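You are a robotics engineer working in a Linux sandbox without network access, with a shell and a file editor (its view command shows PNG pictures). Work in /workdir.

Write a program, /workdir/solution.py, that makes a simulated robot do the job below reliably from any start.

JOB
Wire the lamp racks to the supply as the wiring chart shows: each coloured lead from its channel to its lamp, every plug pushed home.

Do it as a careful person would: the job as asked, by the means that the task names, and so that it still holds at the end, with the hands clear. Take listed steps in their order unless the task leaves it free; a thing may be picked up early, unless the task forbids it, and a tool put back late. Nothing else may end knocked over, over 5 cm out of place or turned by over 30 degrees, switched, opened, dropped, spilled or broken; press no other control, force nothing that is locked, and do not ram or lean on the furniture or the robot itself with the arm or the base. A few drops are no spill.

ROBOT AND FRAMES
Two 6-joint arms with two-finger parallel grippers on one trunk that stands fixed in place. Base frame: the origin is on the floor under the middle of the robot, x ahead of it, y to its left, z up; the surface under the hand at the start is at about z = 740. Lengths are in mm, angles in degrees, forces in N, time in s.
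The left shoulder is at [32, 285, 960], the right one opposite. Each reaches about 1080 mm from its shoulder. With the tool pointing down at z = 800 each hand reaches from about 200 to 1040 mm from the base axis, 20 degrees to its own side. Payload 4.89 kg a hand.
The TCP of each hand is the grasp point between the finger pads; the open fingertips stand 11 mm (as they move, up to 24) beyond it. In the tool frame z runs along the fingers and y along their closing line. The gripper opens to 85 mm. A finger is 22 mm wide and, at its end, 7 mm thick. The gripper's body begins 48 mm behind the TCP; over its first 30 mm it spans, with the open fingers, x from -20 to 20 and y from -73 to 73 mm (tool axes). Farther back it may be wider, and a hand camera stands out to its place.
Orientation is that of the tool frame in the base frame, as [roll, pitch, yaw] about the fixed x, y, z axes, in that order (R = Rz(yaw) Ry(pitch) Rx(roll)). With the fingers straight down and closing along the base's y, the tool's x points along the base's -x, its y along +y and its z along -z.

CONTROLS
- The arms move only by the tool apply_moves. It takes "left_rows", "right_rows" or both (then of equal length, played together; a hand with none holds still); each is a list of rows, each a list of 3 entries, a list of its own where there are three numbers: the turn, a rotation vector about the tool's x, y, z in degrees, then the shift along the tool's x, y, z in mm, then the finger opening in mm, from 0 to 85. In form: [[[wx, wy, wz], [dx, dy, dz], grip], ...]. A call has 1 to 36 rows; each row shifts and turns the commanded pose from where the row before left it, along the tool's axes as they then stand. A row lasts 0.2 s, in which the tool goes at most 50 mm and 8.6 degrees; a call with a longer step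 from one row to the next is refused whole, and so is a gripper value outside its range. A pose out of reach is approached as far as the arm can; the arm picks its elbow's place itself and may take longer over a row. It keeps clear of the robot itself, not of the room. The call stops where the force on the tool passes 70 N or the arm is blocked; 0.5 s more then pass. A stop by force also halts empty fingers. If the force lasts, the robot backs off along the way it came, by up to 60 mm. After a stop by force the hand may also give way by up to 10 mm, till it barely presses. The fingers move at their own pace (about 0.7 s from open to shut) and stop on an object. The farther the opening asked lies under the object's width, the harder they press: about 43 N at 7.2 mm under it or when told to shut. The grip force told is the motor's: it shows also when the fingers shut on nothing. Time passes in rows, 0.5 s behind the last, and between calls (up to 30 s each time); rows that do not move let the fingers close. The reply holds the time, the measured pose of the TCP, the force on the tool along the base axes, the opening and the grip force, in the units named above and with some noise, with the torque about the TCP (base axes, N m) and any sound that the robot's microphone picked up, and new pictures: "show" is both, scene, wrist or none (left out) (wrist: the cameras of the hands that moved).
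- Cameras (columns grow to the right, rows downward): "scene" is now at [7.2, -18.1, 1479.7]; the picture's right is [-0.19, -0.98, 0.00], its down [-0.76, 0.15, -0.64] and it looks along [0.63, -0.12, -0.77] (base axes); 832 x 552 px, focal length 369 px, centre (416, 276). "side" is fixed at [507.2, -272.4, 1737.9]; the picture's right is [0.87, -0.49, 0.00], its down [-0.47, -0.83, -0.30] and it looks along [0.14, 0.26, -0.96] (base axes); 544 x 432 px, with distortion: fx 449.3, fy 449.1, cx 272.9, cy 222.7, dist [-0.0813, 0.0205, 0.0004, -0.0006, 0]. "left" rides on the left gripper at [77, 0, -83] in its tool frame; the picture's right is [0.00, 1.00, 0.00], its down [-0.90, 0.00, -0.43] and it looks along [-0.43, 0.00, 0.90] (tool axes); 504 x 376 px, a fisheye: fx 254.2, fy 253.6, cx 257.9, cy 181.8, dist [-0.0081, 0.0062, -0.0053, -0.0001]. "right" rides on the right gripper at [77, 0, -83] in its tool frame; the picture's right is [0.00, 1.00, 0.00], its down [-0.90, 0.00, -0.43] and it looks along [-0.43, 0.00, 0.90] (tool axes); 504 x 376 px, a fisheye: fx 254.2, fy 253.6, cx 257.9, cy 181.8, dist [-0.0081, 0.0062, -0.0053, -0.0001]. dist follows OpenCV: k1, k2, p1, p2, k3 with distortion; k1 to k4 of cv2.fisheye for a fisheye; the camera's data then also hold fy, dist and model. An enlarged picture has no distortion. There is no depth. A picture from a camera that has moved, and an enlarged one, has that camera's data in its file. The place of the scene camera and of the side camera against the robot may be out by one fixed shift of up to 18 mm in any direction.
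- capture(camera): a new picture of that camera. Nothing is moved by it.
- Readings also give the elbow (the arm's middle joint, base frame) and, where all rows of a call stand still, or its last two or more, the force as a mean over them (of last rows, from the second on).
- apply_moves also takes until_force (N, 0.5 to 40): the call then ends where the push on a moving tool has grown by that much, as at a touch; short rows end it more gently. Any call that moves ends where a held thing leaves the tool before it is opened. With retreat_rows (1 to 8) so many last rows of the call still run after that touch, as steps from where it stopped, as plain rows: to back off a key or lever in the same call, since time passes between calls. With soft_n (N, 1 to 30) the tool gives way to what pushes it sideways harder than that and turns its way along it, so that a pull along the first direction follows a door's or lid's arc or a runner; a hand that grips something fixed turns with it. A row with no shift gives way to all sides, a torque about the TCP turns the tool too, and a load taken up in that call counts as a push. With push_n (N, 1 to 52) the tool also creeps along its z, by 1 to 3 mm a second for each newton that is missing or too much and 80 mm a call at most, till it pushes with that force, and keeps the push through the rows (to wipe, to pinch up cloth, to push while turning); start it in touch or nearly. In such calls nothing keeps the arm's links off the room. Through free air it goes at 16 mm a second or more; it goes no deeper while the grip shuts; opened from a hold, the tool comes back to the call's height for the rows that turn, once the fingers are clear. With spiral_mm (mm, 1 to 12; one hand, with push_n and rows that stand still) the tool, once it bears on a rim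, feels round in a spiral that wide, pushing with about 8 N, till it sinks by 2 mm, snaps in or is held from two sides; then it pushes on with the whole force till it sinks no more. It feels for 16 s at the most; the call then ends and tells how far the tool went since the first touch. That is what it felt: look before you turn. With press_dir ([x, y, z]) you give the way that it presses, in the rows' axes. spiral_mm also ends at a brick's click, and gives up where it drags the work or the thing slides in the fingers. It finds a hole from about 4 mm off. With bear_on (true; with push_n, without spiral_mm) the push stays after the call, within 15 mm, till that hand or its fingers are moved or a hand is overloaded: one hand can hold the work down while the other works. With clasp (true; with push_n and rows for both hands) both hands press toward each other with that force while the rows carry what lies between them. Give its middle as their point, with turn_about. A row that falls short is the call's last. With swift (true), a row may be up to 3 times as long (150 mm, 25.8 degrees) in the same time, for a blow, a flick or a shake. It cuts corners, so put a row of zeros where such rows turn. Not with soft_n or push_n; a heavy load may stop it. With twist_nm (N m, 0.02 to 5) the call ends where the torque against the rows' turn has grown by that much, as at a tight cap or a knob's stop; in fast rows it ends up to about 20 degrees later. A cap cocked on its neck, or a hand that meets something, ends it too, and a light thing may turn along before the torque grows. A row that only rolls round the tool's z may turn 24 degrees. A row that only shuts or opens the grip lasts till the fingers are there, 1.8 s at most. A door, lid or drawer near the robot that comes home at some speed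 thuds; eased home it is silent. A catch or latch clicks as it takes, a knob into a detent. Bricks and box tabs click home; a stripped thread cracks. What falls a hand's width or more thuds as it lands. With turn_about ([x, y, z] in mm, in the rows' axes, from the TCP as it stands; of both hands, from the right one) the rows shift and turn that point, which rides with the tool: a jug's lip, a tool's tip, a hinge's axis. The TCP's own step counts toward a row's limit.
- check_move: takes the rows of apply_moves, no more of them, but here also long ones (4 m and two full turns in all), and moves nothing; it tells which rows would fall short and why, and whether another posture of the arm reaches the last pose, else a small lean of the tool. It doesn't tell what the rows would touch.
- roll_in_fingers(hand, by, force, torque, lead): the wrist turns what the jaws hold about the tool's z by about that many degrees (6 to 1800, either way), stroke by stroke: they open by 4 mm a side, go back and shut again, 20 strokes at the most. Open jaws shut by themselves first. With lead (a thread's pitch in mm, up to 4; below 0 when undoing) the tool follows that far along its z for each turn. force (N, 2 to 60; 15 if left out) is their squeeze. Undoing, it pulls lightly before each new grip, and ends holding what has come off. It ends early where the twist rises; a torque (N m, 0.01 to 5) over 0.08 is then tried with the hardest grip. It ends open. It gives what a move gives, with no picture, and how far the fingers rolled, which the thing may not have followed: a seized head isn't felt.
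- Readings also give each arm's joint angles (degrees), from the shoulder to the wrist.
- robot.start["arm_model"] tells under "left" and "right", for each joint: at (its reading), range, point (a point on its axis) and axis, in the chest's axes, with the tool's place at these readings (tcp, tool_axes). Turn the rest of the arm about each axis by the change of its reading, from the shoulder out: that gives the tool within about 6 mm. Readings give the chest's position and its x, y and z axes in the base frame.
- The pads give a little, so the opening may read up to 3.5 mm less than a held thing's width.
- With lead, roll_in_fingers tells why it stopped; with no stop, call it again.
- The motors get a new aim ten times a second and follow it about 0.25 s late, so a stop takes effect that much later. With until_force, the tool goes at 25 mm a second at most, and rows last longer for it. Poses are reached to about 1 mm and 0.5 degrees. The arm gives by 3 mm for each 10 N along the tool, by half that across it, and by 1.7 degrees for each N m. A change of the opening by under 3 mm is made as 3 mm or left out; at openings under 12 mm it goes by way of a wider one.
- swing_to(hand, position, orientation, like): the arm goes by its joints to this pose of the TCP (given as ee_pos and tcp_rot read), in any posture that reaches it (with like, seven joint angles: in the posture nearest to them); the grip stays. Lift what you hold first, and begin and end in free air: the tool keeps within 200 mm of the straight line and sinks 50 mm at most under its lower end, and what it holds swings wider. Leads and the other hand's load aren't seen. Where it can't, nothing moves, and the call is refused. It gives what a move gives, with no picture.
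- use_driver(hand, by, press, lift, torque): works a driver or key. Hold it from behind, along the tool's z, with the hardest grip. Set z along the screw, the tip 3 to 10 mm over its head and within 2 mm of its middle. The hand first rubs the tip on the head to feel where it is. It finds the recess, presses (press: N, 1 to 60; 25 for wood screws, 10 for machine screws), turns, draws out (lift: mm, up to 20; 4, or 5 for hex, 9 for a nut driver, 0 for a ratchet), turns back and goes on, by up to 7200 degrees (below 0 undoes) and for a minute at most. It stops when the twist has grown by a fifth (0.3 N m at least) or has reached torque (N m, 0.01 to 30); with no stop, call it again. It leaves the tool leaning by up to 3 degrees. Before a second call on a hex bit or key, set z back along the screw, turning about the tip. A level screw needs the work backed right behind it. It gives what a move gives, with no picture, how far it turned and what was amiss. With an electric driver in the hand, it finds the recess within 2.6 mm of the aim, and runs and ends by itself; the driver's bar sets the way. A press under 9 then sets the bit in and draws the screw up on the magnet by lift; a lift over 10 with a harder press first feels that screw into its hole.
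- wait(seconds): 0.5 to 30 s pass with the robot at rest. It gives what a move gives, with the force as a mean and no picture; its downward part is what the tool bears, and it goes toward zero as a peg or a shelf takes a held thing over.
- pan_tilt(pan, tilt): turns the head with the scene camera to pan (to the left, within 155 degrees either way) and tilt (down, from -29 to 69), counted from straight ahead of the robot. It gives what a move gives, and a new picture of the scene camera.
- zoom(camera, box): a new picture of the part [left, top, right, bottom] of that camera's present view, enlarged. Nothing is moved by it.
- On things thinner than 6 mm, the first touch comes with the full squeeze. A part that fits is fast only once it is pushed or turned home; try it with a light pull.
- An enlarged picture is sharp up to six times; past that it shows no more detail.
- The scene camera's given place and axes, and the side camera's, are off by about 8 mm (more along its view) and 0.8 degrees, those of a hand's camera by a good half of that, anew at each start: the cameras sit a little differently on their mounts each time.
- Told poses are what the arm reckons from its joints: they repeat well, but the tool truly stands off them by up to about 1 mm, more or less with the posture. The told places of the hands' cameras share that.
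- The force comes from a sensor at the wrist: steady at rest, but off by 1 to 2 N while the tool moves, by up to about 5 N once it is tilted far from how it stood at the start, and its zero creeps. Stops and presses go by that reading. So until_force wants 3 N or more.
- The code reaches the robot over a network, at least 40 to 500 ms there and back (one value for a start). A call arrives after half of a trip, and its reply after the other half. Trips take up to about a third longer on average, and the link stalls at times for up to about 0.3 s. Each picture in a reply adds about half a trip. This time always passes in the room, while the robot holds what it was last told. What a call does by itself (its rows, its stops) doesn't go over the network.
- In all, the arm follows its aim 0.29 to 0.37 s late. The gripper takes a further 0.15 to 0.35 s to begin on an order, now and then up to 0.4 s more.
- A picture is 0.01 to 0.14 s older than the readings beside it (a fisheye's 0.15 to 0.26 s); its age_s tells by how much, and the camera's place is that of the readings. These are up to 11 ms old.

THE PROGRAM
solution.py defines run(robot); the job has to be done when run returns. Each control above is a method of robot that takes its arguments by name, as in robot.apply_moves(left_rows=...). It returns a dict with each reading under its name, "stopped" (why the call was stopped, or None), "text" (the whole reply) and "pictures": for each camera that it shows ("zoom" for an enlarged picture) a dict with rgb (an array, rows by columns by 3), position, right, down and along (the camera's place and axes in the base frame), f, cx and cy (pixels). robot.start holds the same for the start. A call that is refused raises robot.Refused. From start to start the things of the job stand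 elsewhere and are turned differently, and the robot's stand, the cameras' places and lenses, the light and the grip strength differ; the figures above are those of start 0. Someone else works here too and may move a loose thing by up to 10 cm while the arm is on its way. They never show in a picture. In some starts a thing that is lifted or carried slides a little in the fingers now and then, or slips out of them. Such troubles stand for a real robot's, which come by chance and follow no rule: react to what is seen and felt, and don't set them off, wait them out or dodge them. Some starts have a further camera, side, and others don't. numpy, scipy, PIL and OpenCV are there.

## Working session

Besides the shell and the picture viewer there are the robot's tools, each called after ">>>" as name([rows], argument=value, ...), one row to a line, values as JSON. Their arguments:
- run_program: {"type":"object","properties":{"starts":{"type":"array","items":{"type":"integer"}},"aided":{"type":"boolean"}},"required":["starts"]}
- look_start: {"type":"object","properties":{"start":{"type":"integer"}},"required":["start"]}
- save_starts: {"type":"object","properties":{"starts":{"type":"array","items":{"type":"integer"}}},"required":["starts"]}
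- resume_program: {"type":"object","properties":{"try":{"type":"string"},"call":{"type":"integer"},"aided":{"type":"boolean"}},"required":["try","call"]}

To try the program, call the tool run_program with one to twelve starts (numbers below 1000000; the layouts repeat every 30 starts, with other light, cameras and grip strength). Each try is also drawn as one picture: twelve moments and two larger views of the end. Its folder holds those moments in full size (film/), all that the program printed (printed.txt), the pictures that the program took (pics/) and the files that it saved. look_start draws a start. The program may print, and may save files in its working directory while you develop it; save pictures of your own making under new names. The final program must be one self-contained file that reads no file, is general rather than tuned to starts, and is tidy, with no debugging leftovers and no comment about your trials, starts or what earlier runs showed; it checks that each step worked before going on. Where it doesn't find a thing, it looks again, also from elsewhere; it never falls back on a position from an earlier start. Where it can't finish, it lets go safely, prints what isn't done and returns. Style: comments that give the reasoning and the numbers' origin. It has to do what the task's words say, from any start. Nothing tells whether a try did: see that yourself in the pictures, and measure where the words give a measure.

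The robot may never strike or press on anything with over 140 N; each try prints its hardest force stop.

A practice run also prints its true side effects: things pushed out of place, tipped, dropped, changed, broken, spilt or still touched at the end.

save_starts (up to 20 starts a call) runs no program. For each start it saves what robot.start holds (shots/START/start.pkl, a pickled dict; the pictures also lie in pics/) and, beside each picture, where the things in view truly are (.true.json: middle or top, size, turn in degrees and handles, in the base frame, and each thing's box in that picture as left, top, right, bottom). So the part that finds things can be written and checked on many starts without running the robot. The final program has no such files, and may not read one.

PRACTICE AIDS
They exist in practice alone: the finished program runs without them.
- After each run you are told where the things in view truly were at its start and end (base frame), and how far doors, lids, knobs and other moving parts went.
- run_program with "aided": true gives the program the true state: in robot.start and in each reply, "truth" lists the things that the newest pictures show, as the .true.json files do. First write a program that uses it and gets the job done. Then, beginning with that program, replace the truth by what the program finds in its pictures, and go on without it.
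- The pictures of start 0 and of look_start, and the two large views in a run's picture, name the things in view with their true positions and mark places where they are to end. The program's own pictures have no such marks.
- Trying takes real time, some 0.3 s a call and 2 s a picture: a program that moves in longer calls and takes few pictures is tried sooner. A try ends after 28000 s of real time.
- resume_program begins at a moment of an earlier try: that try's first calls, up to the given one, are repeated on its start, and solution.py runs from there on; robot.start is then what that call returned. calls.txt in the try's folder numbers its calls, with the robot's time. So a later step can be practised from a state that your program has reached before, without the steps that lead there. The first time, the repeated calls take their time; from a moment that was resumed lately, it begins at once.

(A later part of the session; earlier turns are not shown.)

```bash
cd /workdir && cat src/d_hand.py src/e_grips.py
```

```text
# ------------------------------------------------------------------ the hands

CRUISE_Z = 140.0           # TCP height at which the fingertips clear the boxes
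FREE_Z = 240.0             # and at which no plugged-in cord (390 long) can reach them
TOW_FORCE = 7.0            # a free lead pulls with under 2 N; a plug comes out at over 10
ARM_REACH = 890.0          # from the shoulder's axis, fingers down; the elbow is straight at 905
STILL = [[0.0, 0.0, 0.0], [0.0, 0.0, 0.0]]


def tip_drop(lean):
    """How far the fingertips' lowest corner lies under the TCP."""
    lean = np.radians(lean)
    return FINGER_TIP * np.cos(lean) + FINGER_HALF * abs(np.sin(lean))


def gripper_points(opening):
    """Points on the gripper's edges in the tool frame, from its pictures and data."""
    half = opening / 2
    levels = ((FINGER_TIP, 11, half + FINGER_THICK), (12, 11, half + 14), (0, 11, half + 14),
              (-12, 19.5, half + 15), (-22, 19.5, half + 32), (-35, 20, half + 44),
              (-48, 20, 73), (-65, 25, 73), (-80, 40, 73))
    camera = corners([55, 100], [-25, 0, 25], [-60, -100])
    return np.vstack([camera] + [corners([-x, 0, x], np.linspace(-y, y, 13), z)
                                 for z, x, y in levels])


class Hand:
    """One arm with its camera. Poses are in the bench frame as this arm reckons it."""

    def __init__(self, robot, name):
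        self.robot, self.name = robot, name
        self.side = 1 if name == "left" else -1
        self.origin, self.frame = np.zeros(3), np.eye(3)
        self.reply = robot.start
        self.aim = self.told()                 # the commanded pose, in the base frame
        self.heard_pop = False                 # a plug has come out of its socket
        self.order = 85.0                      # the commanded opening
        self.mount = self.camera = View(robot.start["pictures"][name]).seen_from(*self.aim)
        self.shoulder = np.array(robot.start["arm_model"][name]["point"][0], float)

    def told(self):
        turn = Rotation.from_euler("xyz", self.reply[self.name + "_tcp_rot"], degrees=True)
        return np.array(self.reply[self.name + "_ee_pos"], float), turn.as_matrix()

    def in_bench(self, position, axes):
        return (position - self.origin) @ self.frame, self.frame.T @ axes

    def pose(self):
        return self.in_bench(*self.told())

    def force(self):
        return np.array(self.reply[self.name + "_force"]) @ self.frame

    def opening(self):
        return self.reply[self.name + "_opening"]

    def squeeze(self):
        return self.reply[self.name + "_gripper_force"]

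    def holds_plug(self):
        return abs(self.opening() - 2 * BODY_R) < 1.5

    def heard(self, sound):
        return any("heard" in line and sound in line for line in self.reply["text"].splitlines())

    def from_shoulder(self, point):
        return (point - (self.shoulder - self.origin) @ self.frame) * [1, 1, 0]

    def overreach(self, point):
        return np.linalg.norm(self.from_shoulder(point)) - ARM_REACH

    def rows_to(self, position, axes, step):
        """Even rows from the commanded pose to this one (base frame)."""
        start, start_axes = self.aim
        turn = Rotation.from_matrix(start_axes.T @ axes).as_rotvec(degrees=True)
        count = int(np.clip(np.ceil(np.linalg.norm(position - start) / step), 1, 33))
        count = max(count, int(np.ceil(np.linalg.norm(turn) / 8)))
        rows = []
        for i in range(count):
            now = start_axes @ Rotation.from_rotvec(turn * i / count, degrees=True).as_matrix()
            rows.append([(turn / count).tolist(), ((position - start) @ now / count).tolist(),
                         self.order])
        return rows

    def move(self, position=None, axes=None, opening=None, step=45.0, rest=0, **options):
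        """Go straight to a pose and rest there for some rows; False if it was stopped."""
        aim = self.in_bench(*self.aim)
        position = self.origin + self.frame @ (aim[0] if position is None else position)
        axes = self.frame @ (aim[1] if axes is None else axes)
        if opening is not None:
            self.order = float(opening)
        rows = self.rows_to(position, axes, step) + [STILL + [self.order]] * rest
        self.reply = self.robot.apply_moves(**{self.name + "_rows": rows}, **options)
        self.heard_pop |= self.heard("pop")
        # A stop, a load or the end of the arm's reach leaves the aim where the tool is.
        told = self.told()
        askew = Rotation.from_matrix(told[1].T @ axes).magnitude() > np.radians(1)
        astray = np.linalg.norm(told[0] - position) > 2 or askew
        self.aim = told if self.reply["stopped"] or astray else (position, axes)
        dev_move(self, position, astray, options)  # dev
        return not self.reply["stopped"]

    def shift(self, by, **options):
        return self.move(self.in_bench(*self.aim)[0] + by, **options)

    def feel(self, position, axes=None, **options):
        """Move among the cords: slowly, and only till one of them holds the hand back."""
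        return self.move(position, axes, step=5, until_force=TOW_FORCE, **options)

    def set_opening(self, opening):
        self.move(opening=opening, rest=2)
        return self.opening()

    def touch_down(self, position, axes):
        """Go down till the fingers touch; returns how far over `position` that was."""
        if self.move(position + 7 * UP, axes, step=5, until_force=5):
            self.move(position - 4 * UP, axes, step=0.8, until_force=3)
        return self.pose()[0][2] - position[2]

    def rise(self):
        """Up and out of the cords.

        A cord that lies round the fingers clings to their rubber and draws tight. So
        the way leads toward the fronts, where it is slack, and gives in to every pull.
        """
        for _ in range(10):
            if self.move([-70, self.pose()[0][1], FREE_Z], step=5, until_force=5):
                return
            position = self.pose()[0]
            pull = unit(self.force() * [1, 1, 0] + 0.5 * AHEAD)
            goal = position + 15 * pull
            goal[0] = min(goal[0], max(position[0], -60))
            self.feel(goal)

    def look_down(self, over, height, yaw, points):
        """Bring the camera over a point and look at these. So tilted, it sees past the fingers."""
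        axes = tool_axes(yaw, -8)
        position = np.r_[(over - axes @ self.camera.position)[:2], height]
        # The tilt costs 35 mm of reach. What is out of reach is seen a little from the side.
        position -= max(self.overreach(position) + 35, 0) * unit(self.from_shoulder(position))
        self.move(position, axes, 85, rest=2)
        return self.look(points)

    def park(self):
        """Out to the side, where it is clear of the other arm and of the head camera's view."""
        place = np.array([430.0, 520.0 * self.side, 1020.0])
        if np.linalg.norm(self.told()[0] - place) > 20:
            self.move(*self.in_bench(place, tool_axes(0, 0)), step=50, rest=1)

    def look(self, points):
        """An enlarged view of these points. The hand must have rested: pictures lag."""
        position, axes = self.pose()
        eye = position + axes @ self.camera.position, axes @ self.camera.axes
        box = View(self.camera.picture, *eye).box(points)
        view = View(self.robot.zoom(camera=self.name, box=box)["pictures"]["zoom"], *eye)
        dev_view(self, view)  # dev
        return view

    def calibrate(self):
        """Fit the bench frame and the camera's true mount to rings seen from several sides."""
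        sightings = []
        # Tilts and turns part the mount's error from the bench's. The later poses
        # are only used if the first four did not show enough.
        poses = [(-70, 150, 140, 0, 20), (-70, 190, 125, -35, 15), (-70, 70, 125, 35, 15),
                 (-110, 170, 260, 0, -10), (-90, 60, 170, 0, 10), (-90, 240, 170, 0, 10)]
        for number, (x, y, z, yaw, lean) in enumerate(poses, 1):
            self.move([x, y * self.side, z], tool_axes(yaw * self.side, lean), 85, rest=2)
            view = self.look(corners([-25, 25], (y + np.array([-1, 1]) * 0.8 * z) * self.side,
                                     SOCKET_Z))
            rings = name_rings(view, 28 if not sightings else 12)
            if len(rings) >= 2:
                sightings.append((self.told(), view, rings))
                miss = self.adjust(sightings)
                if number >= 4 and len(sightings) >= 3 and miss < 0.5:
                    return True
        return False

    def adjust(self, sightings):
        """Bundle adjustment; returns the rings' typical miss in mm."""
        mount = self.mount
        yaw = np.degrees(np.arctan2(self.frame[1, 0], self.frame[0, 0]))

        def camera(p):
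            return View(mount.picture, mount.position + p[:3],
                        Rotation.from_rotvec(p[3:6], degrees=True).as_matrix() @ mount.axes)

        def misses(p):
            eye, all_misses = camera(p), []
            for (position, axes), view, rings in sightings:
                seen = View(view.picture, position + axes @ eye.position, axes @ eye.axes)
                points = p[6:9] + np.array([socket_point(n) for n in rings]) @ turn_z(p[9]).T
                scale = ((points - seen.position) @ seen.axes[:, 2]) / seen.focal[0]
                all_misses.append((seen.project(points) - list(rings.values())) * scale[:, None])
            return np.concatenate(all_misses).ravel()

        def weighted(p):
            # Rings are good to 0.3 mm; the mount's doubts are those given with the robot.
            return np.r_[misses(p) / 0.3, p[:3] / [3, 3, 5], p[3:6] / 0.5, (p[8] - TABLE_Z) / 0.5]

        p = least_squares(weighted, np.r_[np.zeros(6), self.origin, yaw], loss="soft_l1").x
        self.camera, self.origin, self.frame = camera(p), p[6:9], turn_z(p[9])
        dev("adjust", self.name, [len(s[2]) for s in sightings], p, np.sqrt(np.mean(misses(p) ** 2)))  # dev
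        return float(np.median(np.abs(misses(p))))


# ------------------------------------------------------------ planning a grip

PLUG_OPENING, CORD_OPENING, SOCKET_OPENING = 20.0, 15.0, 24.0
WRIST_TURN = 125.0         # the last joint has 175 either way, and the shoulder uses up to 45

# Holds on a plug's body: (lean, the pads' middle behind the body's middle, cost). 12 degrees
# of lean keep the knuckles off the front when the plug is home. More lean, or a hold farther
# back, gets the fingers behind the plugs in the sockets, but leaves less body between the pads.
HOLDS = ((12, 4, 0), (22, 4, 10), (12, 10, 12), (22, 9, 25), (12, 15, 30))


class Grip:
    """A way to take hold: the fingers come down `run_in` ahead of `point`, then slide to it."""

    def __init__(self, point, yaw, lean, opening, run_in=0.0):
        self.point, self.yaw, self.lean = point, yaw, lean
        self.opening, self.run_in = opening, run_in
        self.axes = tool_axes(yaw, lean)
        depth = (tip_drop(lean) - point[2]) / np.cos(np.radians(lean))
        self.position = point - depth * self.axes[:, 2]      # the fingertips touch the table
        self.slide = run_in * heading(yaw)
        self.cost = 0.0                        # in square mm of things under the fingers
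        self.bycatch = 0.0                     # the area of other leads between the jaws

    def is_clear(self, plugged):
        """Whether the gripper keeps 3 mm off the boxes and off the plugs in their sockets."""
        body = self.position + gripper_points(self.opening) @ self.axes.T
        for points, lowest in ((body + self.slide, 0), (body, SOCKET_Z - BODY_R - 2)):
            x, y, z = points.T
            if np.any((x > -3) & (np.abs(y) < BOX_END + 3) & (z < BOX_TOP)):
                return False
            level = (x > BOOT_END - BODY_HALF - 3) & (z > lowest) & (z < SOCKET_Z + BODY_R + 2)
            if any(np.any(level & (np.abs(y - SOCKET_Y[s]) < BODY_R + 3)) for s in plugged):
                return False
        return abs(self.yaw) < WRIST_TURN


def plug_grips(table, plug):
    """The ways to take a plug by its body, the best first.

    Where things lie close beside it, the fingers come down farther along and plough them aside.
    """
    grips = []
    for lean, behind, cost in HOLDS:
        point = plug.along(-behind)
        crowding = sum(table.in_the_way(plug, point, plug.yaw, PLUG_OPENING))
        for run_in in (0, -15, -25, -35, -45, 15, 25, 35):
            grip = Grip(point, plug.yaw, lean, PLUG_OPENING, run_in)
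            if grip.is_clear(table.plugged):
                landing = sum(table.in_the_way(plug, point + grip.slide, plug.yaw, PLUG_OPENING))
                grip.cost = cost + landing + 0.1 * crowding + 0.4 * abs(run_in)
                grips.append(grip)
    return sorted(grips, key=lambda grip: grip.cost)


def cord_grips(table, plug):
    """The ways to take a lead by its boot or cord, the best first."""
    grips = []
    spots = [(plug.along(BOOT_END), plug.yaw)] + table.trace_cord(plug)[1::2]
    for number, (point, yaw) in enumerate(spots):
        yaw = (yaw + 90) % 180 - 90
        # Near the fronts the wide gripper only fits if it is turned and leans toward them.
        for skew, lean, room in product((0, np.clip(-yaw, -30, 30)), (0, 22), (0, 12)):
            opening = CORD_OPENING + room + 2 * FINGER_HALF * abs(np.tan(np.radians(skew)))
            grip = Grip(np.r_[point[:2], CORD_R], yaw + skew, lean, opening)
            if grip.is_clear(table.plugged) and point[0] > 30 - TABLE_DEPTH:
                under, grip.bycatch = table.in_the_way(plug, point, grip.yaw, opening)
                grip.cost = under + 0.3 * (grip.bycatch + abs(skew) + lean + room) + 4 * number
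                grips.append(grip)
    return sorted(grips, key=lambda grip: grip.cost)


def tows(table, plug, grip, inward):
    """(cost, shift, turn) of the short moves by the cord that may free a plug for a grip.

    `inward` points to the lead's other end if that is plugged in, and is zero if not.
    """
    others = table.all_but(plug)
    turn = -np.sign(plug.yaw) * 45 * (abs(plug.yaw) > 70)
    fingers = corners(np.arange(-14, 15, 2), np.arange(-19, 20, 2), 0)
    plans = [(1000, -40 * AHEAD, 0)]
    for way, length in product(range(0, 360, 20), (30, 50, 70)):
        shift = length * heading(way)
        end = Grip(grip.point + shift, grip.yaw + turn, grip.lean, CORD_OPENING)
        if not end.is_clear(table.plugged) or end.point[0] < 50 - TABLE_DEPTH:
            continue
        # The cord's spring takes back about a third of the way.
        point = grip.point + 0.65 * shift + turn_z(turn) @ (plug.point - grip.point)
        swept = grip.point + np.linspace(0, 1, 8)[:, None, None] * shift + 0.6 * fingers
        cost = (300 * table.at(others, point + fingers @ turn_z(plug.yaw + turn).T).mean()
                + 150 * table.at(others, swept).mean() + 0.3 * length
                # A cord pulls its plug better than it pushes it, and resists a tighter bend.
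                + 0.3 * shift @ plug.axis + max(shift @ inward, 0)
                # A plugged-in cord that is caught as well only gives sideways.
                + (grip.bycatch > 25) * abs(shift @ heading(grip.yaw))
                # 85 mm from the fronts the gripper fits in any direction.
                + 2 * max(point[0] + 85, 0) + 2 * max(abs(point[1]) - BOX_END, 0))
        plans.append((cost, shift, turn))
    return plans
```

```bash
cd /workdir && cat src/f_job.py
```

```text
# -------------------------------------------------------------------- the job

PATIENCE = 16              # tries in a row that may bring no further plug in

# Where a hand's camera looks for loose plugs: x, y to the hand's own side, the TCP's height.
# The first place shows the hand's whole half; the others see round what hides a plug.
VIEWPOINTS = ((-168, 170, 260), (-130, 300, 200), (-130, 30, 200), (-110, 170, 200),
              (-240, 260, 220), (-240, 60, 220), (-168, -100, 260))


class Job:
    def __init__(self, robot):
        self.robot = robot
        self.hands = [Hand(robot, "left"), Hand(robot, "right")]
        self.chart = {}                        # colour: (channel, lamp)
        self.plugged = {}                      # socket: colour, for each pin in a socket
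        self.home = set()                      # the sockets whose plugs were last seen home
        self.presses = Counter()               # socket: how often a check found its plug out
        self.tries = []                        # (colour, place) of each try at a loose plug
        self.missed = set()                    # the colours whose last grip came to nothing
        self.chance = np.random.default_rng(0)

    def make_way(self, hand=None):
        for other in self.hands:
            if other is not hand:
                other.park()

    # ---- finding the bench

    def enlarge(self, scene, points):
        return View(self.robot.zoom(camera="scene", box=scene.box(points))["pictures"]["zoom"])

    def find_bench(self, pan, tilt, spread):
        """Find the row of sockets with the head camera and read the chart over it."""
        self.make_way()
        scene = View(self.robot.pan_tilt(pan=pan, tilt=tilt)["pictures"]["scene"])
        level = TABLE_Z + SOCKET_Z
        points = np.zeros((0, 3))
        # All that the arms reach, in two halves so that the rings come out large enough.
        for half in ((-480 - spread, 60), (-60, 480 + spread)):
            area = corners([600 - spread, 980 + spread], half, level) @ turn_z(pan).T
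            view = self.enlarge(scene, area)
            points = np.vstack([points, view.hit(find_rings(view), 2, level)])
        row = fit_socket_row(points)
        if row is None:
            return False
        middle, yaw, scale = row
        origin, frame = np.r_[middle, TABLE_Z], turn_z(yaw)
        area = chart_plane(*np.meshgrid([-230.0, 230.0], [40.0, 400.0])).reshape(-1, 3)
        view = self.enlarge(scene, origin + area @ frame.T)
        self.chart = read_chart(view.seen_from(origin, frame))
        # The row's known length corrects the camera's error in height.
        eye = scene.position[:2]
        for hand in self.hands:
            hand.origin, hand.frame = np.r_[eye + (middle - eye) / scale, TABLE_Z], frame
        return bool(self.chart)

    def calibrate(self, hand):
        self.make_way(hand)
        return hand.calibrate()

    def get_bearings(self):
        return any(self.find_bench(*gaze) and all(self.calibrate(hand) for hand in self.hands)
                   for gaze in ((0, 44, 0), (0, 38, 120), (-15, 44, 60), (15, 44, 60), (0, 50, 30)))

    # ---- choosing a plug

    def open_sockets(self, colour):
        """This lead's sockets that are still empty, from left to right."""
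        return sorted((s for s in self.chart[colour] if s not in self.plugged),
                      key=lambda s: -SOCKET_Y[s])

    def colours_of(self, hand):
        """The unfinished leads that go to the rack on this hand's side."""
        return [colour for colour, (_, lamp) in self.chart.items()
                if SOCKET_Y[lamp] * hand.side > 0 and self.open_sockets(colour)]

    def tries_at(self, plug):
        return sum(colour == plug.colour and np.linalg.norm(place - plug.point) < 20
                   for colour, place in self.tries)

    def survey(self, hand, viewpoint):
        x, y, height = np.multiply(viewpoint, [1, hand.side, 1])
        self.make_way(hand)
        area = corners([20 - TABLE_DEPTH, 10], [y - height, y + height], 0)
        view = hand.look_down(np.array([x, y, 0]), height, 0, area)
        dev_tag("over")  # dev
        return TableMap(view, (15 - TABLE_DEPTH, 0), (y - 300, y + 300), 1.0, self.plugged)

    def options(self, hand, table, least):
        """(cost, hand, plug, socket) for each loose plug of this hand's leads."""
        for colour in self.colours_of(hand):
            sockets = self.open_sockets(colour)
            plugs = sorted((p for p in table.find_plugs(colour) if p.score > least),
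                           key=lambda p: 0.05 * self.tries_at(p) - p.score)[:len(sockets)]
            # Left plug to left socket, so that the lead doesn't cross itself.
            for plug, socket in zip(sorted(plugs, key=lambda p: -p.point[1]), sockets):
                grips = plug_grips(table, plug)
                cost = 4 * min(grips[0].cost if grips else np.inf, 100) + 150 * self.tries_at(plug)
                # Leads near the fronts go first, before others are plugged in over them.
                cost -= max(p.point[0] for p in plugs)
                if len(sockets) == 1:
                    cost -= 700
                else:
                    # A lead is a springy U, and its other plug trails behind. Drawn away
                    # from that plug, the U opens and leaves it lying within reach.
                    outward = 1 if socket == sockets[0] else -1
                    cost += 2 * np.clip(70 - outward * (SOCKET_Y[socket] - plug.point[1]), 0, 100)
                dev("  option", colour, socket, plug.point[:2], round(plug.yaw), plug.score, (round(grips[0].cost), grips[0].lean, grips[0].run_in) if grips else None, round(cost))  # dev
                yield cost, hand, plug, socket

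    def choose(self):
        """The (hand, plug, socket) to go on with, or None if no loose plug shows anywhere."""
        hands = [hand for hand in self.hands if self.colours_of(hand)]
        hands.sort(key=lambda hand: min(len(self.open_sockets(c)) for c in self.colours_of(hand)))
        options = []
        for number, viewpoint in enumerate(VIEWPOINTS):
            for hand in hands:
                table = self.survey(hand, viewpoint)
                options += self.options(hand, table, 0.65 if number else 0.75)
                # Only the second plug of a lead costs less than nothing.
                if any(cost < 0 for cost, *_ in options):
                    break
            # A plug that has stood up to many tries may be a false one: look further.
            if any(self.tries_at(plug) < 4 + 3 * number for _, _, plug, _ in options):
                break
        if not options:
            return None
        _, hand, plug, socket = min(options, key=lambda option: option[0])
        if hand.overreach(plug.point) > 0:
            way = plug.point, socket_point(socket)
            hand = min(self.hands, key=lambda hand: max(map(hand.overreach, way)))
        return hand, plug, socket

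    # ---- taking hold

    def examine(self, hand, plug, wide):
        """Look straight down on a plug and its cord: the table there, and the plug or None."""
        span = ([-200, 50], [-110, 110]) if wide else ([-125, 50], [-65, 65])
        area = plug.point + corners(*span, 0) @ turn_z(plug.yaw).T
        view = hand.look_down(plug.along(-50 if wide else -35), CRUISE_Z + 30 * wide,
                              np.clip(plug.yaw, -100, 100), area)
        table = TableMap(view, *zip(area.min(0)[:2], area.max(0)[:2]), 0.5, self.plugged)
        # Which end is the pin is decided here, by fitting the plug both ways round.
        fits = [fit_plug([view], Plug(p.colour, p.point, wrap(p.yaw + turn)),
                         (2, 2, 0.3, 4, 0.5), (1.5, 0.8))
                for p in table.find_plugs(plug.colour) for turn in (0, 180)
                if np.linalg.norm(p.point - plug.point) < 20]
        found = max((p for p in fits if p.score > 0.5), default=None,
                    key=lambda p: p.score - 0.01 * np.linalg.norm(p.point - plug.point))
        dev_tag("close", plug=found)  # dev
        dev("close", *((found.point, found.yaw, [round(p.score, 2) for p in fits]) if found else ()))  # dev
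        return table, found

    def reach(self, hand, grip):
        """Bring the open fingers down to a grip; False if they met something on the way."""
        landing = grip.position + grip.slide
        # Down to 62 mm over the table the fingertips are above all cords.
        if not (hand.move(np.r_[landing[:2], CRUISE_Z], grip.axes, grip.opening, rest=1)
                and hand.move(landing + 62 * UP, grip.axes, step=30)):
            return False
        high = hand.touch_down(landing, grip.axes)
        dev("touch", high, "lean", grip.lean, "run_in", grip.run_in, "cost", grip.cost)  # dev
        # The table is felt within 1.5 mm of its place; a cord under a finger adds 4.
        if high > 2.5:
            return False
        hand.move(landing + (high + 0.5) * UP, grip.axes, rest=0 if grip.run_in else 2)
        return not grip.run_in or hand.shift(-grip.slide, step=4, rest=2, until_force=6)

    def pick(self, hand, table, plug, grip):
        """Take a plug by its body; returns it as it sits in the fingers, or None."""
        if not self.reach(hand, grip):
            return None
        view = hand.look(plug.point + corners([-35, 35], [-22, 22], 0) @ turn_z(plug.yaw).T)
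        seen = fit_plug([table.view, view], plug, (2, 2, 2, 3, 5), (2.0, 1.2, 0.7))
        dev_tag("down", plug=seen)  # dev
        dev("down", seen.point, seen.yaw, seen.pitch, seen.score)  # dev
        if seen.score < 0.75:
            # The plug may have been shoved, and then only the new view counts.
            seen = find_plug(view, plug, (3, 3, 0.5, 8, 1))
            dev_tag("down", plug=seen)  # dev
            dev("down again", seen.point, seen.yaw, seen.pitch, seen.score)  # dev
            if seen.score < 0.5:
                return None
            along = heading(grip.yaw)
            hand.shift((seen.point - plug.point) @ along * along, step=3, until_force=6)
        opening = hand.set_opening(0)
        dev("grip", opening, hand.squeeze())  # dev
        # A cord caught beside the plug shows in the opening.
        return Held(seen, *hand.pose()) if abs(opening - 2 * BODY_R) < 0.8 else None

    def withdraw(self, hand, grip):
        """Let go and leave; fingers that slid in under the sockets first slide out again."""
        hand.set_opening(grip.opening + 2)
        position = hand.pose()[0]
        if grip.run_in < 0 and position[2] < grip.position[2] + 5:
            hand.feel(np.r_[(grip.position + grip.slide)[:2], position[2] + 1])
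        hand.rise()

    def tow(self, hand, grip, shift, turn):
        """Move a plug that can't be taken where it lies by its cord."""
        dev("tow", grip.point, grip.yaw, grip.lean, grip.opening, grip.bycatch, "by", shift, turn)  # dev
        if self.reach(hand, grip) and hand.set_opening(0) > CORD_R - 0.5:
            hand.feel(hand.pose()[0] + shift + 3 * UP, turn_z(turn) @ grip.axes)
        dev("towed", hand.opening())  # dev
        self.withdraw(hand, grip)

    def carry(self, hand, held, grip, socket):
        """Bring the pin 10 mm before its hole; False if the lead snagged or the plug was lost."""
        before, axes = held.pose_for(socket_point(socket) - 10 * AHEAD)
        out = hand.pose()[0] + 2 * UP + (grip.slide if grip.run_in < 0 else 0)
        # The way leads over the plugged-in cords, and so far from the fronts
        # that a plug which slips out can be taken up again.
        high = before[2] + 28
        path = [(np.r_[min(out[0], -75), out[1], high], grip.axes),
                (np.r_[-80, before[1], high], axes)]
        if grip.run_in < 0:
            path.insert(0, (out, grip.axes))
        return (all(hand.feel(*pose) for pose in path) and hand.feel(before, axes, rest=2)
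                and hand.holds_plug())

    def put_down(self, hand):
        """Lay what the fingers hold on the table, away from the fronts, and let go."""
        if CORD_R < hand.opening() < 2 * BODY_R + 5:
            position, axes = hand.pose()
            hand.feel(np.r_[min(position[0], -100), position[1:]])
            hand.touch_down(np.r_[hand.pose()[0][:2], FINGER_TIP + 6], axes)
        self.let_go(hand)

    def let_go(self, hand):
        hand.set_opening(PLUG_OPENING)
        hand.rise()

    def attempt(self, hand, plug, socket):
        """One try at one plug: into its socket if it can be gripped, else to a better place."""
        tries = self.tries_at(plug)
        self.tries.append((plug.colour, plug.point))

        def doubt():
            # What came to nothing here before is not just repeated.
            return 6 * tries * self.chance.normal()

        for wide in (False, True):
            table, found = self.examine(hand, plug, wide)
            # A plug that showed from the side may be covered from straight above.
            if found is None and not (table.at(table.taken, plug.along([-9, 0, 9])).min() > 0.5
                                      and (plug.score > 0.8 or tries)):
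                continue
            target = found or plug
            grips, pulls = plug_grips(table, target), cord_grips(table, target)
            dev("grips", [(round(g.cost), g.lean, g.run_in) for g in grips[:4]], "tows", [round(g.cost) for g in pulls[:3]], "tries", tries)  # dev
            # 70 is a cord that lies right across under a finger.
            if pulls and (not grips or grips[0].cost > max(70, pulls[0].cost)
                          or tries and plug.colour in self.missed):
                self.missed.discard(plug.colour)
                grip = min(pulls, key=lambda grip: grip.cost + doubt())
                mates = [SOCKET_Y[s] for s in self.chart[plug.colour] if s in self.plugged]
                inward = np.array([0, np.sign(mates[0] - plug.point[1]) if mates else 0, 0])
                plan = min(tows(table, target, grip, inward), key=lambda plan: plan[0] + doubt())
                return self.tow(hand, grip, *plan[1:])
            if grips:
                self.missed.add(plug.colour)
                grip = min(grips, key=lambda grip: grip.cost + doubt())
                held = self.pick(hand, table, target, grip)
                if held is None:
                    return self.withdraw(hand, grip)
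                if not self.carry(hand, held, grip, socket):
                    return self.put_down(hand)
                return self.plug_in(hand, held, socket)

    # ---- plugging in

    def look_at_socket(self, hand, socket):
        return hand.look(socket_point(socket) + corners([-70, 5], [-20, 20], [0, 10]))

    def see_held(self, hand, held, socket):
        """The plug as it now sits in the fingers, and its hole, by the hand's camera."""
        guess = held.seen_at(*hand.pose())
        view = self.look_at_socket(hand, socket)
        plug = find_plug(view, guess, (2, 1, 1, 1, 3))
        hole, match = find_hole(view, socket_point(socket))
        dev_tag("before", plug=plug, guess=guess)  # dev
        dev("before", held.point, "moved", plug.point - guess.point, plug.yaw, plug.pitch, plug.score, "hole", hole - socket_point(socket), match)  # dev
        return (Held(plug, *hand.pose(), centred=False) if plug.score > 0.4 else held,
                hole if match > 0.6 else socket_point(socket))

    def plug_in(self, hand, held, socket):
        """Push a plug that is held before its socket home, or else lay it down again."""
        # The camera tells the hole's y well and its height less so; under the push the
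        # hand sinks by about a millimetre.
        for lift in (0.5, 1.5, -0.7):
            held, hole = self.see_held(hand, held, socket)
            hand.move(*held.pose_for([-3, hole[1], SOCKET_Z + lift]), step=3)
            position = hand.pose()[0]  # dev
            # A plug slides between the pads at 0.8 of their squeeze. The way is the gap,
            # the pin's length, 2 mm to spare and the arm's give of 0.3 mm a newton.
            force = float(np.clip(0.7 * hand.squeeze(), 12, 30))
            hand.shift((15 + 0.3 * force) * AHEAD, step=1.0, until_force=force)
            dev("pushed", force, hand.pose()[0] - position, hand.force(), hand.heard("snap"))  # dev
            if not hand.heard("snap"):
                hand.move(rest=2)
                held, _ = self.see_held(hand, held, socket)
                if not hand.holds_plug():
                    break
                dev("stalled", held.seen_at(*hand.pose()).along(PIN_TIP) - socket_point(socket))  # dev
                # A pin that has found its hole meets the spring 5 mm down.
                if held.seen_at(*hand.pose()).along(PIN_TIP)[0] < 2:
                    hand.move(*held.pose_for(socket_point(socket) - 10 * AHEAD), step=3, rest=2)
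                    continue
                hand.move(opening=SOCKET_OPENING, rest=3)
                plug = find_socketed(self.look_at_socket(hand, socket), held.colour, socket)
                dev_tag("press", plug=plug)  # dev
                self.press_home(hand, plug, socket)
            self.plugged[socket] = held.colour
            self.missed.discard(held.colour)
            return self.let_go(hand)
        self.put_down(hand)

    def press_home(self, hand, plug, socket):
        """Push a plug that is part way in by its shoulder, with the fingers shut on its boot.

        That takes any force, where the friction on its body may not do for a stiff socket.
        """
        dev("press", plug.along(PIN_TIP) - socket_point(socket), plug.yaw, plug.pitch, plug.score)  # dev
        if plug.score < 0.4:
            plug = Plug(plug.colour, socket_point(socket) - (BODY_HALF + 5) * AHEAD, 0)
        shoulder, axes = plug.along(-BODY_HALF), tool_axes(0, 5)
        position = shoulder - (FINGER_HALF + 3) * AHEAD - axes @ [0, 0, FINGER_TIP - 9]
        if hand.pose()[0][2] > BOX_TOP:
            hand.move(np.r_[position[:2], CRUISE_Z], axes, SOCKET_OPENING, rest=1)
        # Shut on the boot, the fingers read about 8. They lift the plug straight, then push.
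        if (hand.feel(position, axes) and 5 < hand.set_opening(0) < 11
                and hand.shift((socket_point(socket) - shoulder) * [0, 1, 1] + 0.5 * UP, step=2)):
            hand.shift(30 * AHEAD, step=1.0, until_force=40)
            dev("pressed", hand.pose()[0], hand.force(), hand.heard("snap"))  # dev

    def plug_in_anew(self, hand, plug, socket):
        """A plug that hangs by the tip of its pin falls at a touch of its cord: take its body."""
        axes = tool_axes(0, np.clip(12 + plug.pitch, 12, 25))
        position = plug.along(-4) - axes @ [0, 0, FINGER_TIP - 6]
        hand.move(np.r_[position[:2], CRUISE_Z], axes, SOCKET_OPENING + 2, rest=1)
        if hand.feel(position, axes):
            hand.set_opening(0)
        if not hand.holds_plug():
            return self.let_go(hand)
        held = Held(plug, *hand.pose())
        del self.plugged[socket]
        hand.feel(*held.pose_for(socket_point(socket) - 10 * AHEAD), rest=2)
        self.plug_in(hand, held, socket)

    # ---- checking

    def check(self, hand, view, socket):
        """Note a plug that is home or has fallen out; True if it stood out and was pressed."""
        plug = find_socketed(view, self.plugged[socket], socket)
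        gap = -plug.along(BODY_HALF)[0] if plug.score > 0.5 else np.inf
        dev("check", socket, gap, round(plug.yaw), round(plug.pitch), plug.score, "hole", find_hole(view, socket_point(socket))[1])  # dev
        # The gap is seen to about 1 mm; a plug that has not snapped in stands 3 to 8 mm out.
        if gap < (2.2 if self.presses[socket] else 1.5):
            self.home.add(socket)
        elif find_hole(view, socket_point(socket))[1] > 0.8:
            del self.plugged[socket]
        elif self.presses[socket] < 4:
            self.presses[socket] += 1
            if 3.5 < gap < np.inf:
                self.plug_in_anew(hand, plug, socket)
            else:
                self.press_home(hand, plug, socket)
                self.let_go(hand)
            return True
        return False

    def inspect(self):
        """Look at every plug in a socket, again and again till none has to be pressed."""
        pressed = True
        while pressed:
            self.home, pressed = set(), False
            for hand, group in zip(np.repeat(self.hands, 2), ("ABC", "123", "456", "DEF")):
                if self.plugged.keys() & set(group):
                    self.make_way(hand)
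                    middle = socket_point(group[1])
                    # Turned outward, the wrist stays nearer the shoulder and off the chart.
                    view = hand.look_down(middle - 65 * AHEAD, CRUISE_Z, 35 * hand.side,
                                          middle + corners([-50, 5], [-68, 68], 0))
                    dev_tag("check")  # dev
                    pressed |= any(self.check(hand, view, s) for s in group if s in self.plugged)
        for hand in self.hands:
            hand.heard_pop = False

    def wire(self):
        """Plug in what is loose till all is in and checked, or nothing comes of it any more."""
        most, fruitless = 0, 0
        while fruitless < PATIENCE:
            dev_state(self)  # dev
            if len(self.plugged) == len(SOCKET_Y) or any(hand.heard_pop for hand in self.hands):
                self.inspect()
                if len(self.plugged) == len(SOCKET_Y):
                    return
            choice = self.choose()
            if choice is None:
                fruitless += PATIENCE // 2     # one more round of looks, then give up
                continue
            dev("=====", choice[1].colour, choice[2])  # dev
            self.make_way(choice[0])
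            self.attempt(*choice)
            fruitless = 0 if len(self.plugged) > most else fruitless + 1
            most = max(most, len(self.plugged))
        self.inspect()

    def shortfalls(self):
        if not self.chart:
            return ["the sockets or the wiring chart could not be made out"]
        return [f"the {colour} lead is not {'home' if socket in self.plugged else 'plugged in'}"
                f" at {socket}" for colour, sockets in self.chart.items()
                for socket in sockets if socket not in self.home]


def run(robot):
    job = Job(robot)
    try:
        if job.get_bearings():
            job.wire()
    except robot.Refused as refusal:
        print("The robot refused a move:", refusal)
        for hand in job.hands:
            if hand.pose()[0][2] < CRUISE_Z - 10:
                job.put_down(hand)
    job.make_way()
    shortfalls = job.shortfalls()
    print("Not done: " + "; ".join(shortfalls) if shortfalls else "All twelve plugs are home.")
```

```bash
cd /workdir && cat src/z_dev.py sm.py lg.sh && python3 build.py && ls runs | tail -5
```

```text
import pickle
np.set_printoptions(precision=1, suppress=True, linewidth=200)
DEV = {"calls": 0, "views": [], "time": 0.0, "tag": "", "truth": None}
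LOG = open('log.txt', 'w')
def dev(*a):
    print(f"[{DEV['calls']}|{DEV['time']:.0f}s]", *[round(float(x), 2) if isinstance(x, (float, np.floating)) else x for x in a], file=LOG, flush=True)
def dev_move(hand, position, astray, options):
    r = hand.reply
    extra = [l for l in r["text"].split("\n") if not l.startswith(("left", "right", "time", "chest", "head pan", "stops so far"))]
    if astray and np.linalg.norm(hand.told()[0] - position) > 4 and not r["stopped"] or extra or r["stopped"] and options.get("until_force", 0) not in (3,) and options.get("until_force", 0) < 10:
        dev("   move", hand.name[0], hand.pose()[0], "aim", (position - hand.origin) @ hand.frame, "F", hand.force(), "op", hand.opening(), "ASTRAY" if astray else "", options, (r["stopped"] or "").replace("the force on the tool","F").replace("stopped in row","st")[:60], [e[:150] for e in extra if not e.startswith("stopped")])
def dev_view(hand, view):
    DEV["views"].append(dict(call=DEV["calls"], hand=hand.name, position=view.position, axes=view.axes, pose=hand.pose(), opening=hand.opening(), origin=hand.origin, frame=hand.frame, cam=(hand.camera.position, hand.camera.axes), truth=DEV["truth"], meta={k: v for k, v in view.picture.items() if k != "rgb"}))
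def dev_tag(tag, **k):
    DEV["views"][-1].update(tag=tag, **{a: (vars(b) if isinstance(b, Plug) else b) for a, b in k.items()})
class DevRobot:
    def __init__(s, robot):
        s.r = robot; s.start = robot.start; s.Refused = robot.Refused
    def __getattr__(s, n):
        f = getattr(s.r, n)
        def g(**k):
            DEV["calls"] += 1
            r = f(**k)
            DEV["time"] = r.get("time", DEV["time"]); DEV["truth"] = r.get("truth", DEV["truth"])
            return r
        return g
def dev_state(job):
    DEV.setdefault("states", {})[DEV["calls"]] = pickle.loads(pickle.dumps(dict(job={k: v for k, v in vars(job).items() if k not in ("robot", "hands")}, hands={h.name: dict(aim=h.aim, order=h.order) for h in job.hands})))
_run = run
def run(robot):
    robot = DevRobot(robot)
    try:
        if not RESUME:
            return _run(robot)
        DEV["calls"] = RESUME["call"]
        robot.start = dict(robot.start, arm_model=RESUME['arm_model'], pictures={h: dict(m, rgb=np.zeros((376, 504, 3), np.uint8)) for h, m in RESUME["meta"].items()})
        job = Job(robot)
        job.chart = dict(red=("1", "A"), yellow=("2", "C"), blue=("3", "B"), green=("4", "D"), white=("5", "F"), black=("6", "E"))
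        for h in job.hands:
            d = RESUME["hands"].get(h.name)
            if d:
                h.origin, h.frame, h.camera = d["origin"], d["frame"], View(h.camera.picture, *d["cam"])
            h.order = 85.0 if h.opening() > 80 else 0.0 if robot.start[h.name + "_gripper_force"] > 10 else h.opening()
        if RESUME["state"]:
            vars(job).update(RESUME["state"]["job"])
        if RESUME["mode"] == "probe":
            probe(job, *job.hands)
        else:
            job.wire(); print(job.shortfalls())
    finally:
        pickle.dump(DEV["views"], open("views.pkl", "wb"))
        pickle.dump(DEV.get("states", {}), open("states.pkl", "wb"))
# summary of runs: python3 sm.py 018 019
import sys,glob,re
for d in sorted(sum([glob.glob(f'runs/{a}*') for a in sys.argv[1:]],[])):
    try: L=open(d+'/log.txt').read().splitlines()
    except OSError: continue
    ev=[];cur=None
    for l in L:
        n=l.split('|')[0][1:]
        m=re.search(r'===== (\w+) (\w)',l)
        if m: cur=[f'{m[1][:3]}{m[2]}@{n}:']; ev.append(cur); continue
        if cur is None: continue
        b=l.split('] ',1)[1].strip()
        if b.startswith('tow '): cur.append('T')
        elif b=='close': cur.append('?')
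        elif b.startswith('touch') and float(b.split()[1])>2.5: cur.append('h')
        elif b.startswith('touch') and ' run_in 0' not in b: cur.append('r')
        elif b.startswith('down again'): cur.append('a')
        elif b.startswith('grip ') and abs(float(b.split()[1])-13)>=.8: cur.append('g')
        elif b.startswith('pushed'): cur.append('+' if b.endswith('True') else '-')
        elif b.startswith('pressed'): cur.append('P' if b.endswith('True') else 'p')
        elif 'left the tool' in b: cur.append('S')
        elif 'passed its limit' in b: cur.append('!!')
        elif b.startswith('move') and ('7.0}' in b) and ' st ' in b: cur.append('f')
        elif b.startswith('move') and ('5}' in b) and ' st ' in b and '240.' in b: cur.append('u')
        if 'heard: pop' in b: cur.append('o')
    sq=[float(l.split()[3]) for l in L if l.split()[1:2]==['grip']]
    print(d[5:],L[-1].split()[0],'sq',(min(sq),max(sq)) if sq else'',open(d+'/printed.txt').read().strip()[-80:]); print('   ',' '.join(''.join(e) for e in ev))
#!/bin/bash
# lg.sh RUN [from to]
d=$(ls -d runs/$1* | tail -1); f=$d/log.txt; [ -f $f ] || f=$d/printed.txt
sed -E "s/F changed by as much as was asked; the co?m?m?a?n?/asked/; s/'until_force': //; s/ \((left|right) hand\)//; s/ +/ /g; s/ \[\]$//; s/\[ /[/g" $f | awk -v a=${2:-0} -v b=${3:-99999} '{n=substr($1,2)+0; if(n>=a&&n<=b) print}' | grep -v "{3} st.*asked" | cut -c1-${W:-170}
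1424 lines
016_start15
017_start15
018_start1
018_start2
018_start4
```

>>> run_program(starts=[26,28,13,17,10,16])

```text
start 26: the program ran to its end; ended at 776 s after 307 calls; force stops 0; side effects: none; picture: runs/019_start26/film.png
truly, at the start (base frame, mm): red lead middle [608.0, 48.0, 743.0]; red plug middle [719.0, 82.0, 746.0], turned -87.0 degrees; red plug middle [722.0, 26.0, 746.0], turned -87.0 degrees; yellow lead middle [616.0, 227.0, 744.0]; yellow plug middle [732.0, 283.0, 746.0], turned -72.0 degrees; yellow plug middle [720.0, 197.0, 747.0], turned -84.0 degrees; blue lead middle [713.0, 161.0, 743.0]; blue plug middle [825.0, 156.0, 746.0], turned -105.0 degrees; blue plug middle [816.0, 104.0, 746.0], turned -109.0 degrees; green lead middle [701.0, -225.0, 743.0]; green plug middle [811.0, -191.0, 746.0], turned -87.0 degrees; green plug middle [814.0, -247.0, 746.0], turned -87.0 degrees; white lead middle [727.0, -77.0, 743.0]; white plug middle [830.0, -25.0, 746.0], turned -78.0 degrees; white plug middle [842.0, -80.0, 746.0], turned -78.0 degrees; black lead middle [714.0, -390.0, 743.0]
truly, at the end (base frame, mm): red lead middle [767.0, 182.0, 766.0]; red plug middle [866.0, 285.0, 788.0], turned -89.0 degrees; red plug middle [866.0, 90.0, 788.0], turned -89.0 degrees; yellow lead middle [767.0, 130.0, 767.0]; yellow plug middle [866.0, 175.0, 788.0], turned -90.0 degrees; yellow plug middle [866.0, 46.0, 788.0], turned -90.0 degrees; blue lead middle [773.0, 116.0, 765.0]; blue plug middle [866.0, 230.0, 788.0], turned -89.0 degrees; blue plug middle [866.0, 2.0, 788.0], turned -90.0 degrees; green lead middle [771.0, -143.0, 767.0]; green plug middle [866.0, -42.0, 788.0], turned -90.0 degrees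; green plug middle [866.0, -215.0, 788.0], turned -90.0 degrees; white lead middle [775.0, -198.0, 767.0]; white plug middle [866.0, -86.0, 788.0], turned -90.0 degrees; white plug middle [866.0, -325.0, 788.0], turned -91.0 degrees; black lead middle [760.0, -199.0, 766.0]
All twelve plugs are home.

start 28: the program ran to its end; ended at 754 s after 305 calls; force stops 0; side effects: none; picture: runs/019_start28/film.png
truly, at the start (base frame, mm): red lead middle [625.0, 233.0, 743.0]; red plug middle [739.0, 214.0, 746.0], turned -113.0 degrees; red plug middle [717.0, 163.0, 746.0], turned -113.0 degrees; yellow lead middle [606.0, 372.0, 743.0]; yellow plug middle [714.0, 330.0, 746.0], turned -125.0 degrees; yellow plug middle [682.0, 285.0, 746.0], turned -125.0 degrees; blue lead middle [715.0, 118.0, 743.0]; blue plug middle [829.0, 105.0, 746.0], turned -111.0 degrees; blue plug middle [810.0, 53.0, 746.0], turned -111.0 degrees; green lead middle [672.0, -103.0, 744.0]; green plug middle [789.0, -122.0, 746.0], turned -111.0 degrees; green plug middle [768.0, -149.0, 746.0], turned -99.0 degrees; white lead middle [694.0, -43.0, 744.0]; white plug middle [809.0, -4.0, 746.0], turned -80.0 degrees; white plug middle [800.0, -49.0, 746.0], turned -78.0 degrees; black lead middle [635.0, -302.0, 743.0]
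truly, at the end (base frame, mm): red lead middle [767.0, 238.0, 766.0]; red plug middle [866.0, 335.0, 788.0], turned -90.0 degrees; red plug middle [866.0, 140.0, 788.0], turned -90.0 degrees; yellow lead middle [759.0, 159.0, 766.0]; yellow plug middle [866.0, 225.0, 788.0], turned -89.0 degrees; yellow plug middle [866.0, 96.0, 788.0], turned -90.0 degrees; blue lead middle [773.0, 166.0, 769.0]; blue plug middle [866.0, 280.0, 788.0], turned -90.0 degrees; blue plug middle [866.0, 52.0, 788.0], turned -91.0 degrees; green lead middle [764.0, -77.0, 765.0]; green plug middle [866.0, 8.0, 788.0], turned -90.0 degrees; green plug middle [866.0, -165.0, 788.0], turned -90.0 degrees; white lead middle [774.0, -157.0, 768.0]; white plug middle [866.0, -36.0, 788.0], turned -90.0 degrees; white plug middle [866.0, -275.0, 788.0], turned -91.0 degrees; black lead middle [760.0, -149.0, 766.0]
All twelve plugs are home.

start 13: the program ran to its end; ended at 824 s after 300 calls; force stops 0; side effects: none; picture: runs/019_start13/film.png
truly, at the start (base frame, mm): red lead middle [657.0, 81.0, 743.0]; red plug middle [734.0, 165.0, 746.0], turned -62.0 degrees; red plug middle [768.0, 121.0, 746.0], turned -57.0 degrees; yellow lead middle [633.0, 241.0, 743.0]; yellow plug middle [741.0, 285.0, 746.0], turned -82.0 degrees; yellow plug middle [748.0, 229.0, 746.0], turned -82.0 degrees; blue lead middle [666.0, 32.0, 745.0]; blue plug middle [787.0, 26.0, 746.0], turned -100.0 degrees; blue plug middle [764.0, -9.0, 746.0], turned -98.0 degrees; green lead middle [650.0, -226.0, 743.0]; green plug middle [749.0, -165.0, 746.0], turned -73.0 degrees; green plug middle [764.0, -219.0, 747.0], turned -72.0 degrees; white lead middle [724.0, -83.0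, 743.0]; white plug middle [840.0, -87.0, 746.0], turned -106.0 degrees; white plug middle [824.0, -141.0, 746.0], turned -106.0 degrees; black lead middle [722.0, -246.0, 744.0]
truly, at the end (base frame, mm): red lead middle [767.0, 186.0, 765.0]; red plug middle [866.0, 285.0, 788.0], turned -90.0 degrees; red plug middle [866.0, 90.0, 788.0], turned -90.0 degrees; yellow lead middle [759.0, 110.0, 766.0]; yellow plug middle [866.0, 175.0, 788.0], turned -90.0 degrees; yellow plug middle [866.0, 46.0, 788.0], turned -90.0 degrees; blue lead middle [771.0, 117.0, 768.0]; blue plug middle [866.0, 230.0, 788.0], turned -89.0 degrees; blue plug middle [866.0, 2.0, 788.0], turned -91.0 degrees; green lead middle [764.0, -126.0, 765.0]; green plug middle [866.0, -42.0, 788.0], turned -90.0 degrees; green plug middle [866.0, -214.0, 788.0], turned -93.0 degrees; white lead middle [792.0, -216.0, 774.0]; white plug middle [865.0, -87.0, 788.0], turned -86.0 degrees; white plug middle [866.0, -325.0, 788.0], turned -91.0 degrees; black lead middle [760.0, -201.0, 765.0]
All twelve plugs are home.

start 17: the program ran to its end; ended at 850 s after 311 calls; force stops 0; side effects: none; picture: runs/019_start17/film.png
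truly, at the start (base frame, mm): red lead middle [721.0, 190.0, 743.0]; red plug middle [835.0, 181.0, 746.0], turned -108.0 degrees; red plug middle [818.0, 128.0, 746.0], turned -107.0 degrees; yellow lead middle [658.0, 226.0, 744.0]; yellow plug middle [756.0, 292.0, 746.0], turned -69.0 degrees; yellow plug middle [771.0, 235.0, 747.0], turned -72.0 degrees; blue lead middle [726.0, 103.0, 743.0]; blue plug middle [838.0, 78.0, 746.0], turned -117.0 degrees; blue plug middle [813.0, 28.0, 746.0], turned -117.0 degrees; green lead middle [604.0, -134.0, 743.0]; green plug middle [719.0, -138.0, 746.0], turned -106.0 degrees; green plug middle [703.0, -192.0, 746.0], turned -106.0 degrees; white lead middle [671.0, -91.0, 743.0]; white plug middle [771.0, -73.0, 746.0], turned -76.0 degrees; white plug middle [785.0, -127.0, 746.0], turned -76.0 degrees; black lead middle [639.0, -276.0, 743.0]
truly, at the end (base frame, mm): red lead middle [770.0, 177.0, 765.0]; red plug middle [866.0, 285.0, 788.0], turned -90.0 degrees; red plug middle [866.0, 90.0, 788.0], turned -90.0 degrees; yellow lead middle [759.0, 109.0, 767.0]; yellow plug middle [866.0, 175.0, 788.0], turned -90.0 degrees; yellow plug middle [866.0, 46.0, 788.0], turned -90.0 degrees; blue lead middle [777.0, 134.0, 770.0]; blue plug middle [866.0, 230.0, 788.0], turned -90.0 degrees; blue plug middle [866.0, 2.0, 788.0], turned -91.0 degrees; green lead middle [781.0, -127.0, 767.0]; green plug middle [866.0, -215.0, 789.0], turned -90.0 degrees; green plug middle [866.0, -42.0, 788.0], turned -89.0 degrees; white lead middle [776.0, -210.0, 775.0]; white plug middle [865.0, -87.0, 788.0], turned -88.0 degrees; white plug middle [866.0, -325.0, 788.0], turned -90.0 degrees; black lead middle [771.0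, -167.0, 802.0]
All twelve plugs are home.

start 10: the program ran to its end; ended at 4627 s after 2048 calls; force stops 0; side effects: none; picture: runs/019_start10/film.png
truly, at the start (base frame, mm): red lead middle [616.0, 324.0, 744.0]; red plug middle [729.0, 297.0, 747.0], turned -117.0 degrees; red plug middle [703.0, 248.0, 746.0], turned -114.0 degrees; yellow lead middle [650.0, 358.0, 743.0]; yellow plug middle [737.0, 433.0, 746.0], turned -69.0 degrees; yellow plug middle [763.0, 383.0, 746.0], turned -62.0 degrees; blue lead middle [645.0, 134.0, 743.0]; blue plug middle [757.0, 161.0, 746.0], turned -91.0 degrees; blue plug middle [756.0, 104.0, 746.0], turned -91.0 degrees; green lead middle [639.0, -150.0, 743.0]; green plug middle [733.0, -83.0, 746.0], turned -69.0 degrees; green plug middle [753.0, -136.0, 746.0], turned -69.0 degrees; white lead middle [606.0, 24.0, 743.0]; white plug middle [722.0, 23.0, 746.0], turned -105.0 degrees; white plug middle [708.0, -31.0, 746.0], turned -105.0 degrees; black lead middle [575.0, -261.0, 743.0]
truly, at the end (base frame, mm): red lead middle [730.0, 243.0, 759.0]; red plug middle [799.0, 354.0, 747.0], turned 115.0 degrees; red plug middle [816.0, 146.0, 788.0], turned 88.0 degrees; yellow lead middle [701.0, 137.0, 754.0]; yellow plug middle [802.0, 204.0, 747.0], turned -72.0 degrees; yellow plug middle [816.0, 102.0, 788.0], turned -90.0 degrees; blue lead middle [706.0, 167.0, 759.0]; blue plug middle [764.0, 322.0, 750.0], turned -44.0 degrees; blue plug middle [816.0, 58.0, 788.0], turned -92.0 degrees; green lead middle [696.0, 36.0, 754.0]; green plug middle [792.0, 39.0, 747.0], turned -114.0 degrees; green plug middle [815.0, 13.0, 788.0], turned -89.0 degrees; white lead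 middle [704.0, -48.0, 753.0]; white plug middle [815.0, -31.0, 787.0], turned -88.0 degrees; white plug middle [806.0, -33.0, 747.0], turned -63.0 degrees; black lead middle [776.0, -234.0, 743.0]
Not done: the red lead is not home at A; the yellow lead is not home at C; the blue lead is not home at B; the green lead is not home at D; the white lead is not home at F; the black lead is not home at 6; the black lead is not home at E

start 16: the program ran to its end; ended at 779 s after 318 calls; force stops 0; side effects: none; picture: runs/019_start16/film.png
truly, at the start (base frame, mm): red lead middle [684.0, 236.0, 743.0]; red plug middle [774.0, 287.0, 746.0], turned -83.0 degrees; red plug middle [810.0, 235.0, 746.0], turned -85.0 degrees; yellow lead middle [703.0, 339.0, 743.0]; yellow plug middle [806.0, 405.0, 746.0], turned -65.0 degrees; yellow plug middle [810.0, 348.0, 746.0], turned -68.0 degrees; blue lead middle [669.0, 129.0, 743.0]; blue plug middle [781.0, 157.0, 746.0], turned -90.0 degrees; blue plug middle [781.0, 101.0, 746.0], turned -90.0 degrees; green lead middle [630.0, -146.0, 744.0]; green plug middle [720.0, -75.0, 746.0], turned -66.0 degrees; green plug middle [745.0, -128.0, 746.0], turned -66.0 degrees; white lead middle [662.0, -51.0, 743.0]; white plug middle [758.0, 14.0, 746.0], turned -70.0 degrees; white plug middle [777.0, -39.0, 746.0], turned -70.0 degrees; black lead middle [726.0, -147.0, 743.0]
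truly, at the end (base frame, mm): red lead middle [766.0, 289.0, 765.0]; red plug middle [866.0, 385.0, 788.0], turned -90.0 degrees; red plug middle [866.0, 190.0, 788.0], turned -91.0 degrees; yellow lead middle [760.0, 199.0, 765.0]; yellow plug middle [866.0, 275.0, 788.0], turned -89.0 degrees; yellow plug middle [866.0, 146.0, 787.0], turned -90.0 degrees; blue lead middle [776.0, 216.0, 770.0]; blue plug middle [866.0, 102.0, 788.0], turned 97.0 degrees; blue plug middle [866.0, 330.0, 788.0], turned -90.0 degrees; green lead middle [763.0, -34.0, 768.0]; green plug middle [866.0, 58.0, 788.0], turned -90.0 degrees; green plug middle [866.0, -115.0, 788.0], turned -90.0 degrees; white lead middle [772.0, -105.0, 772.0]; white plug middle [866.0, 13.0, 788.0], turned -87.0 degrees; white plug middle [866.0, -225.0, 788.0], turned -91.0 degrees; black lead middle [760.0, -97.0, 767.0]
All twelve plugs are home.
```

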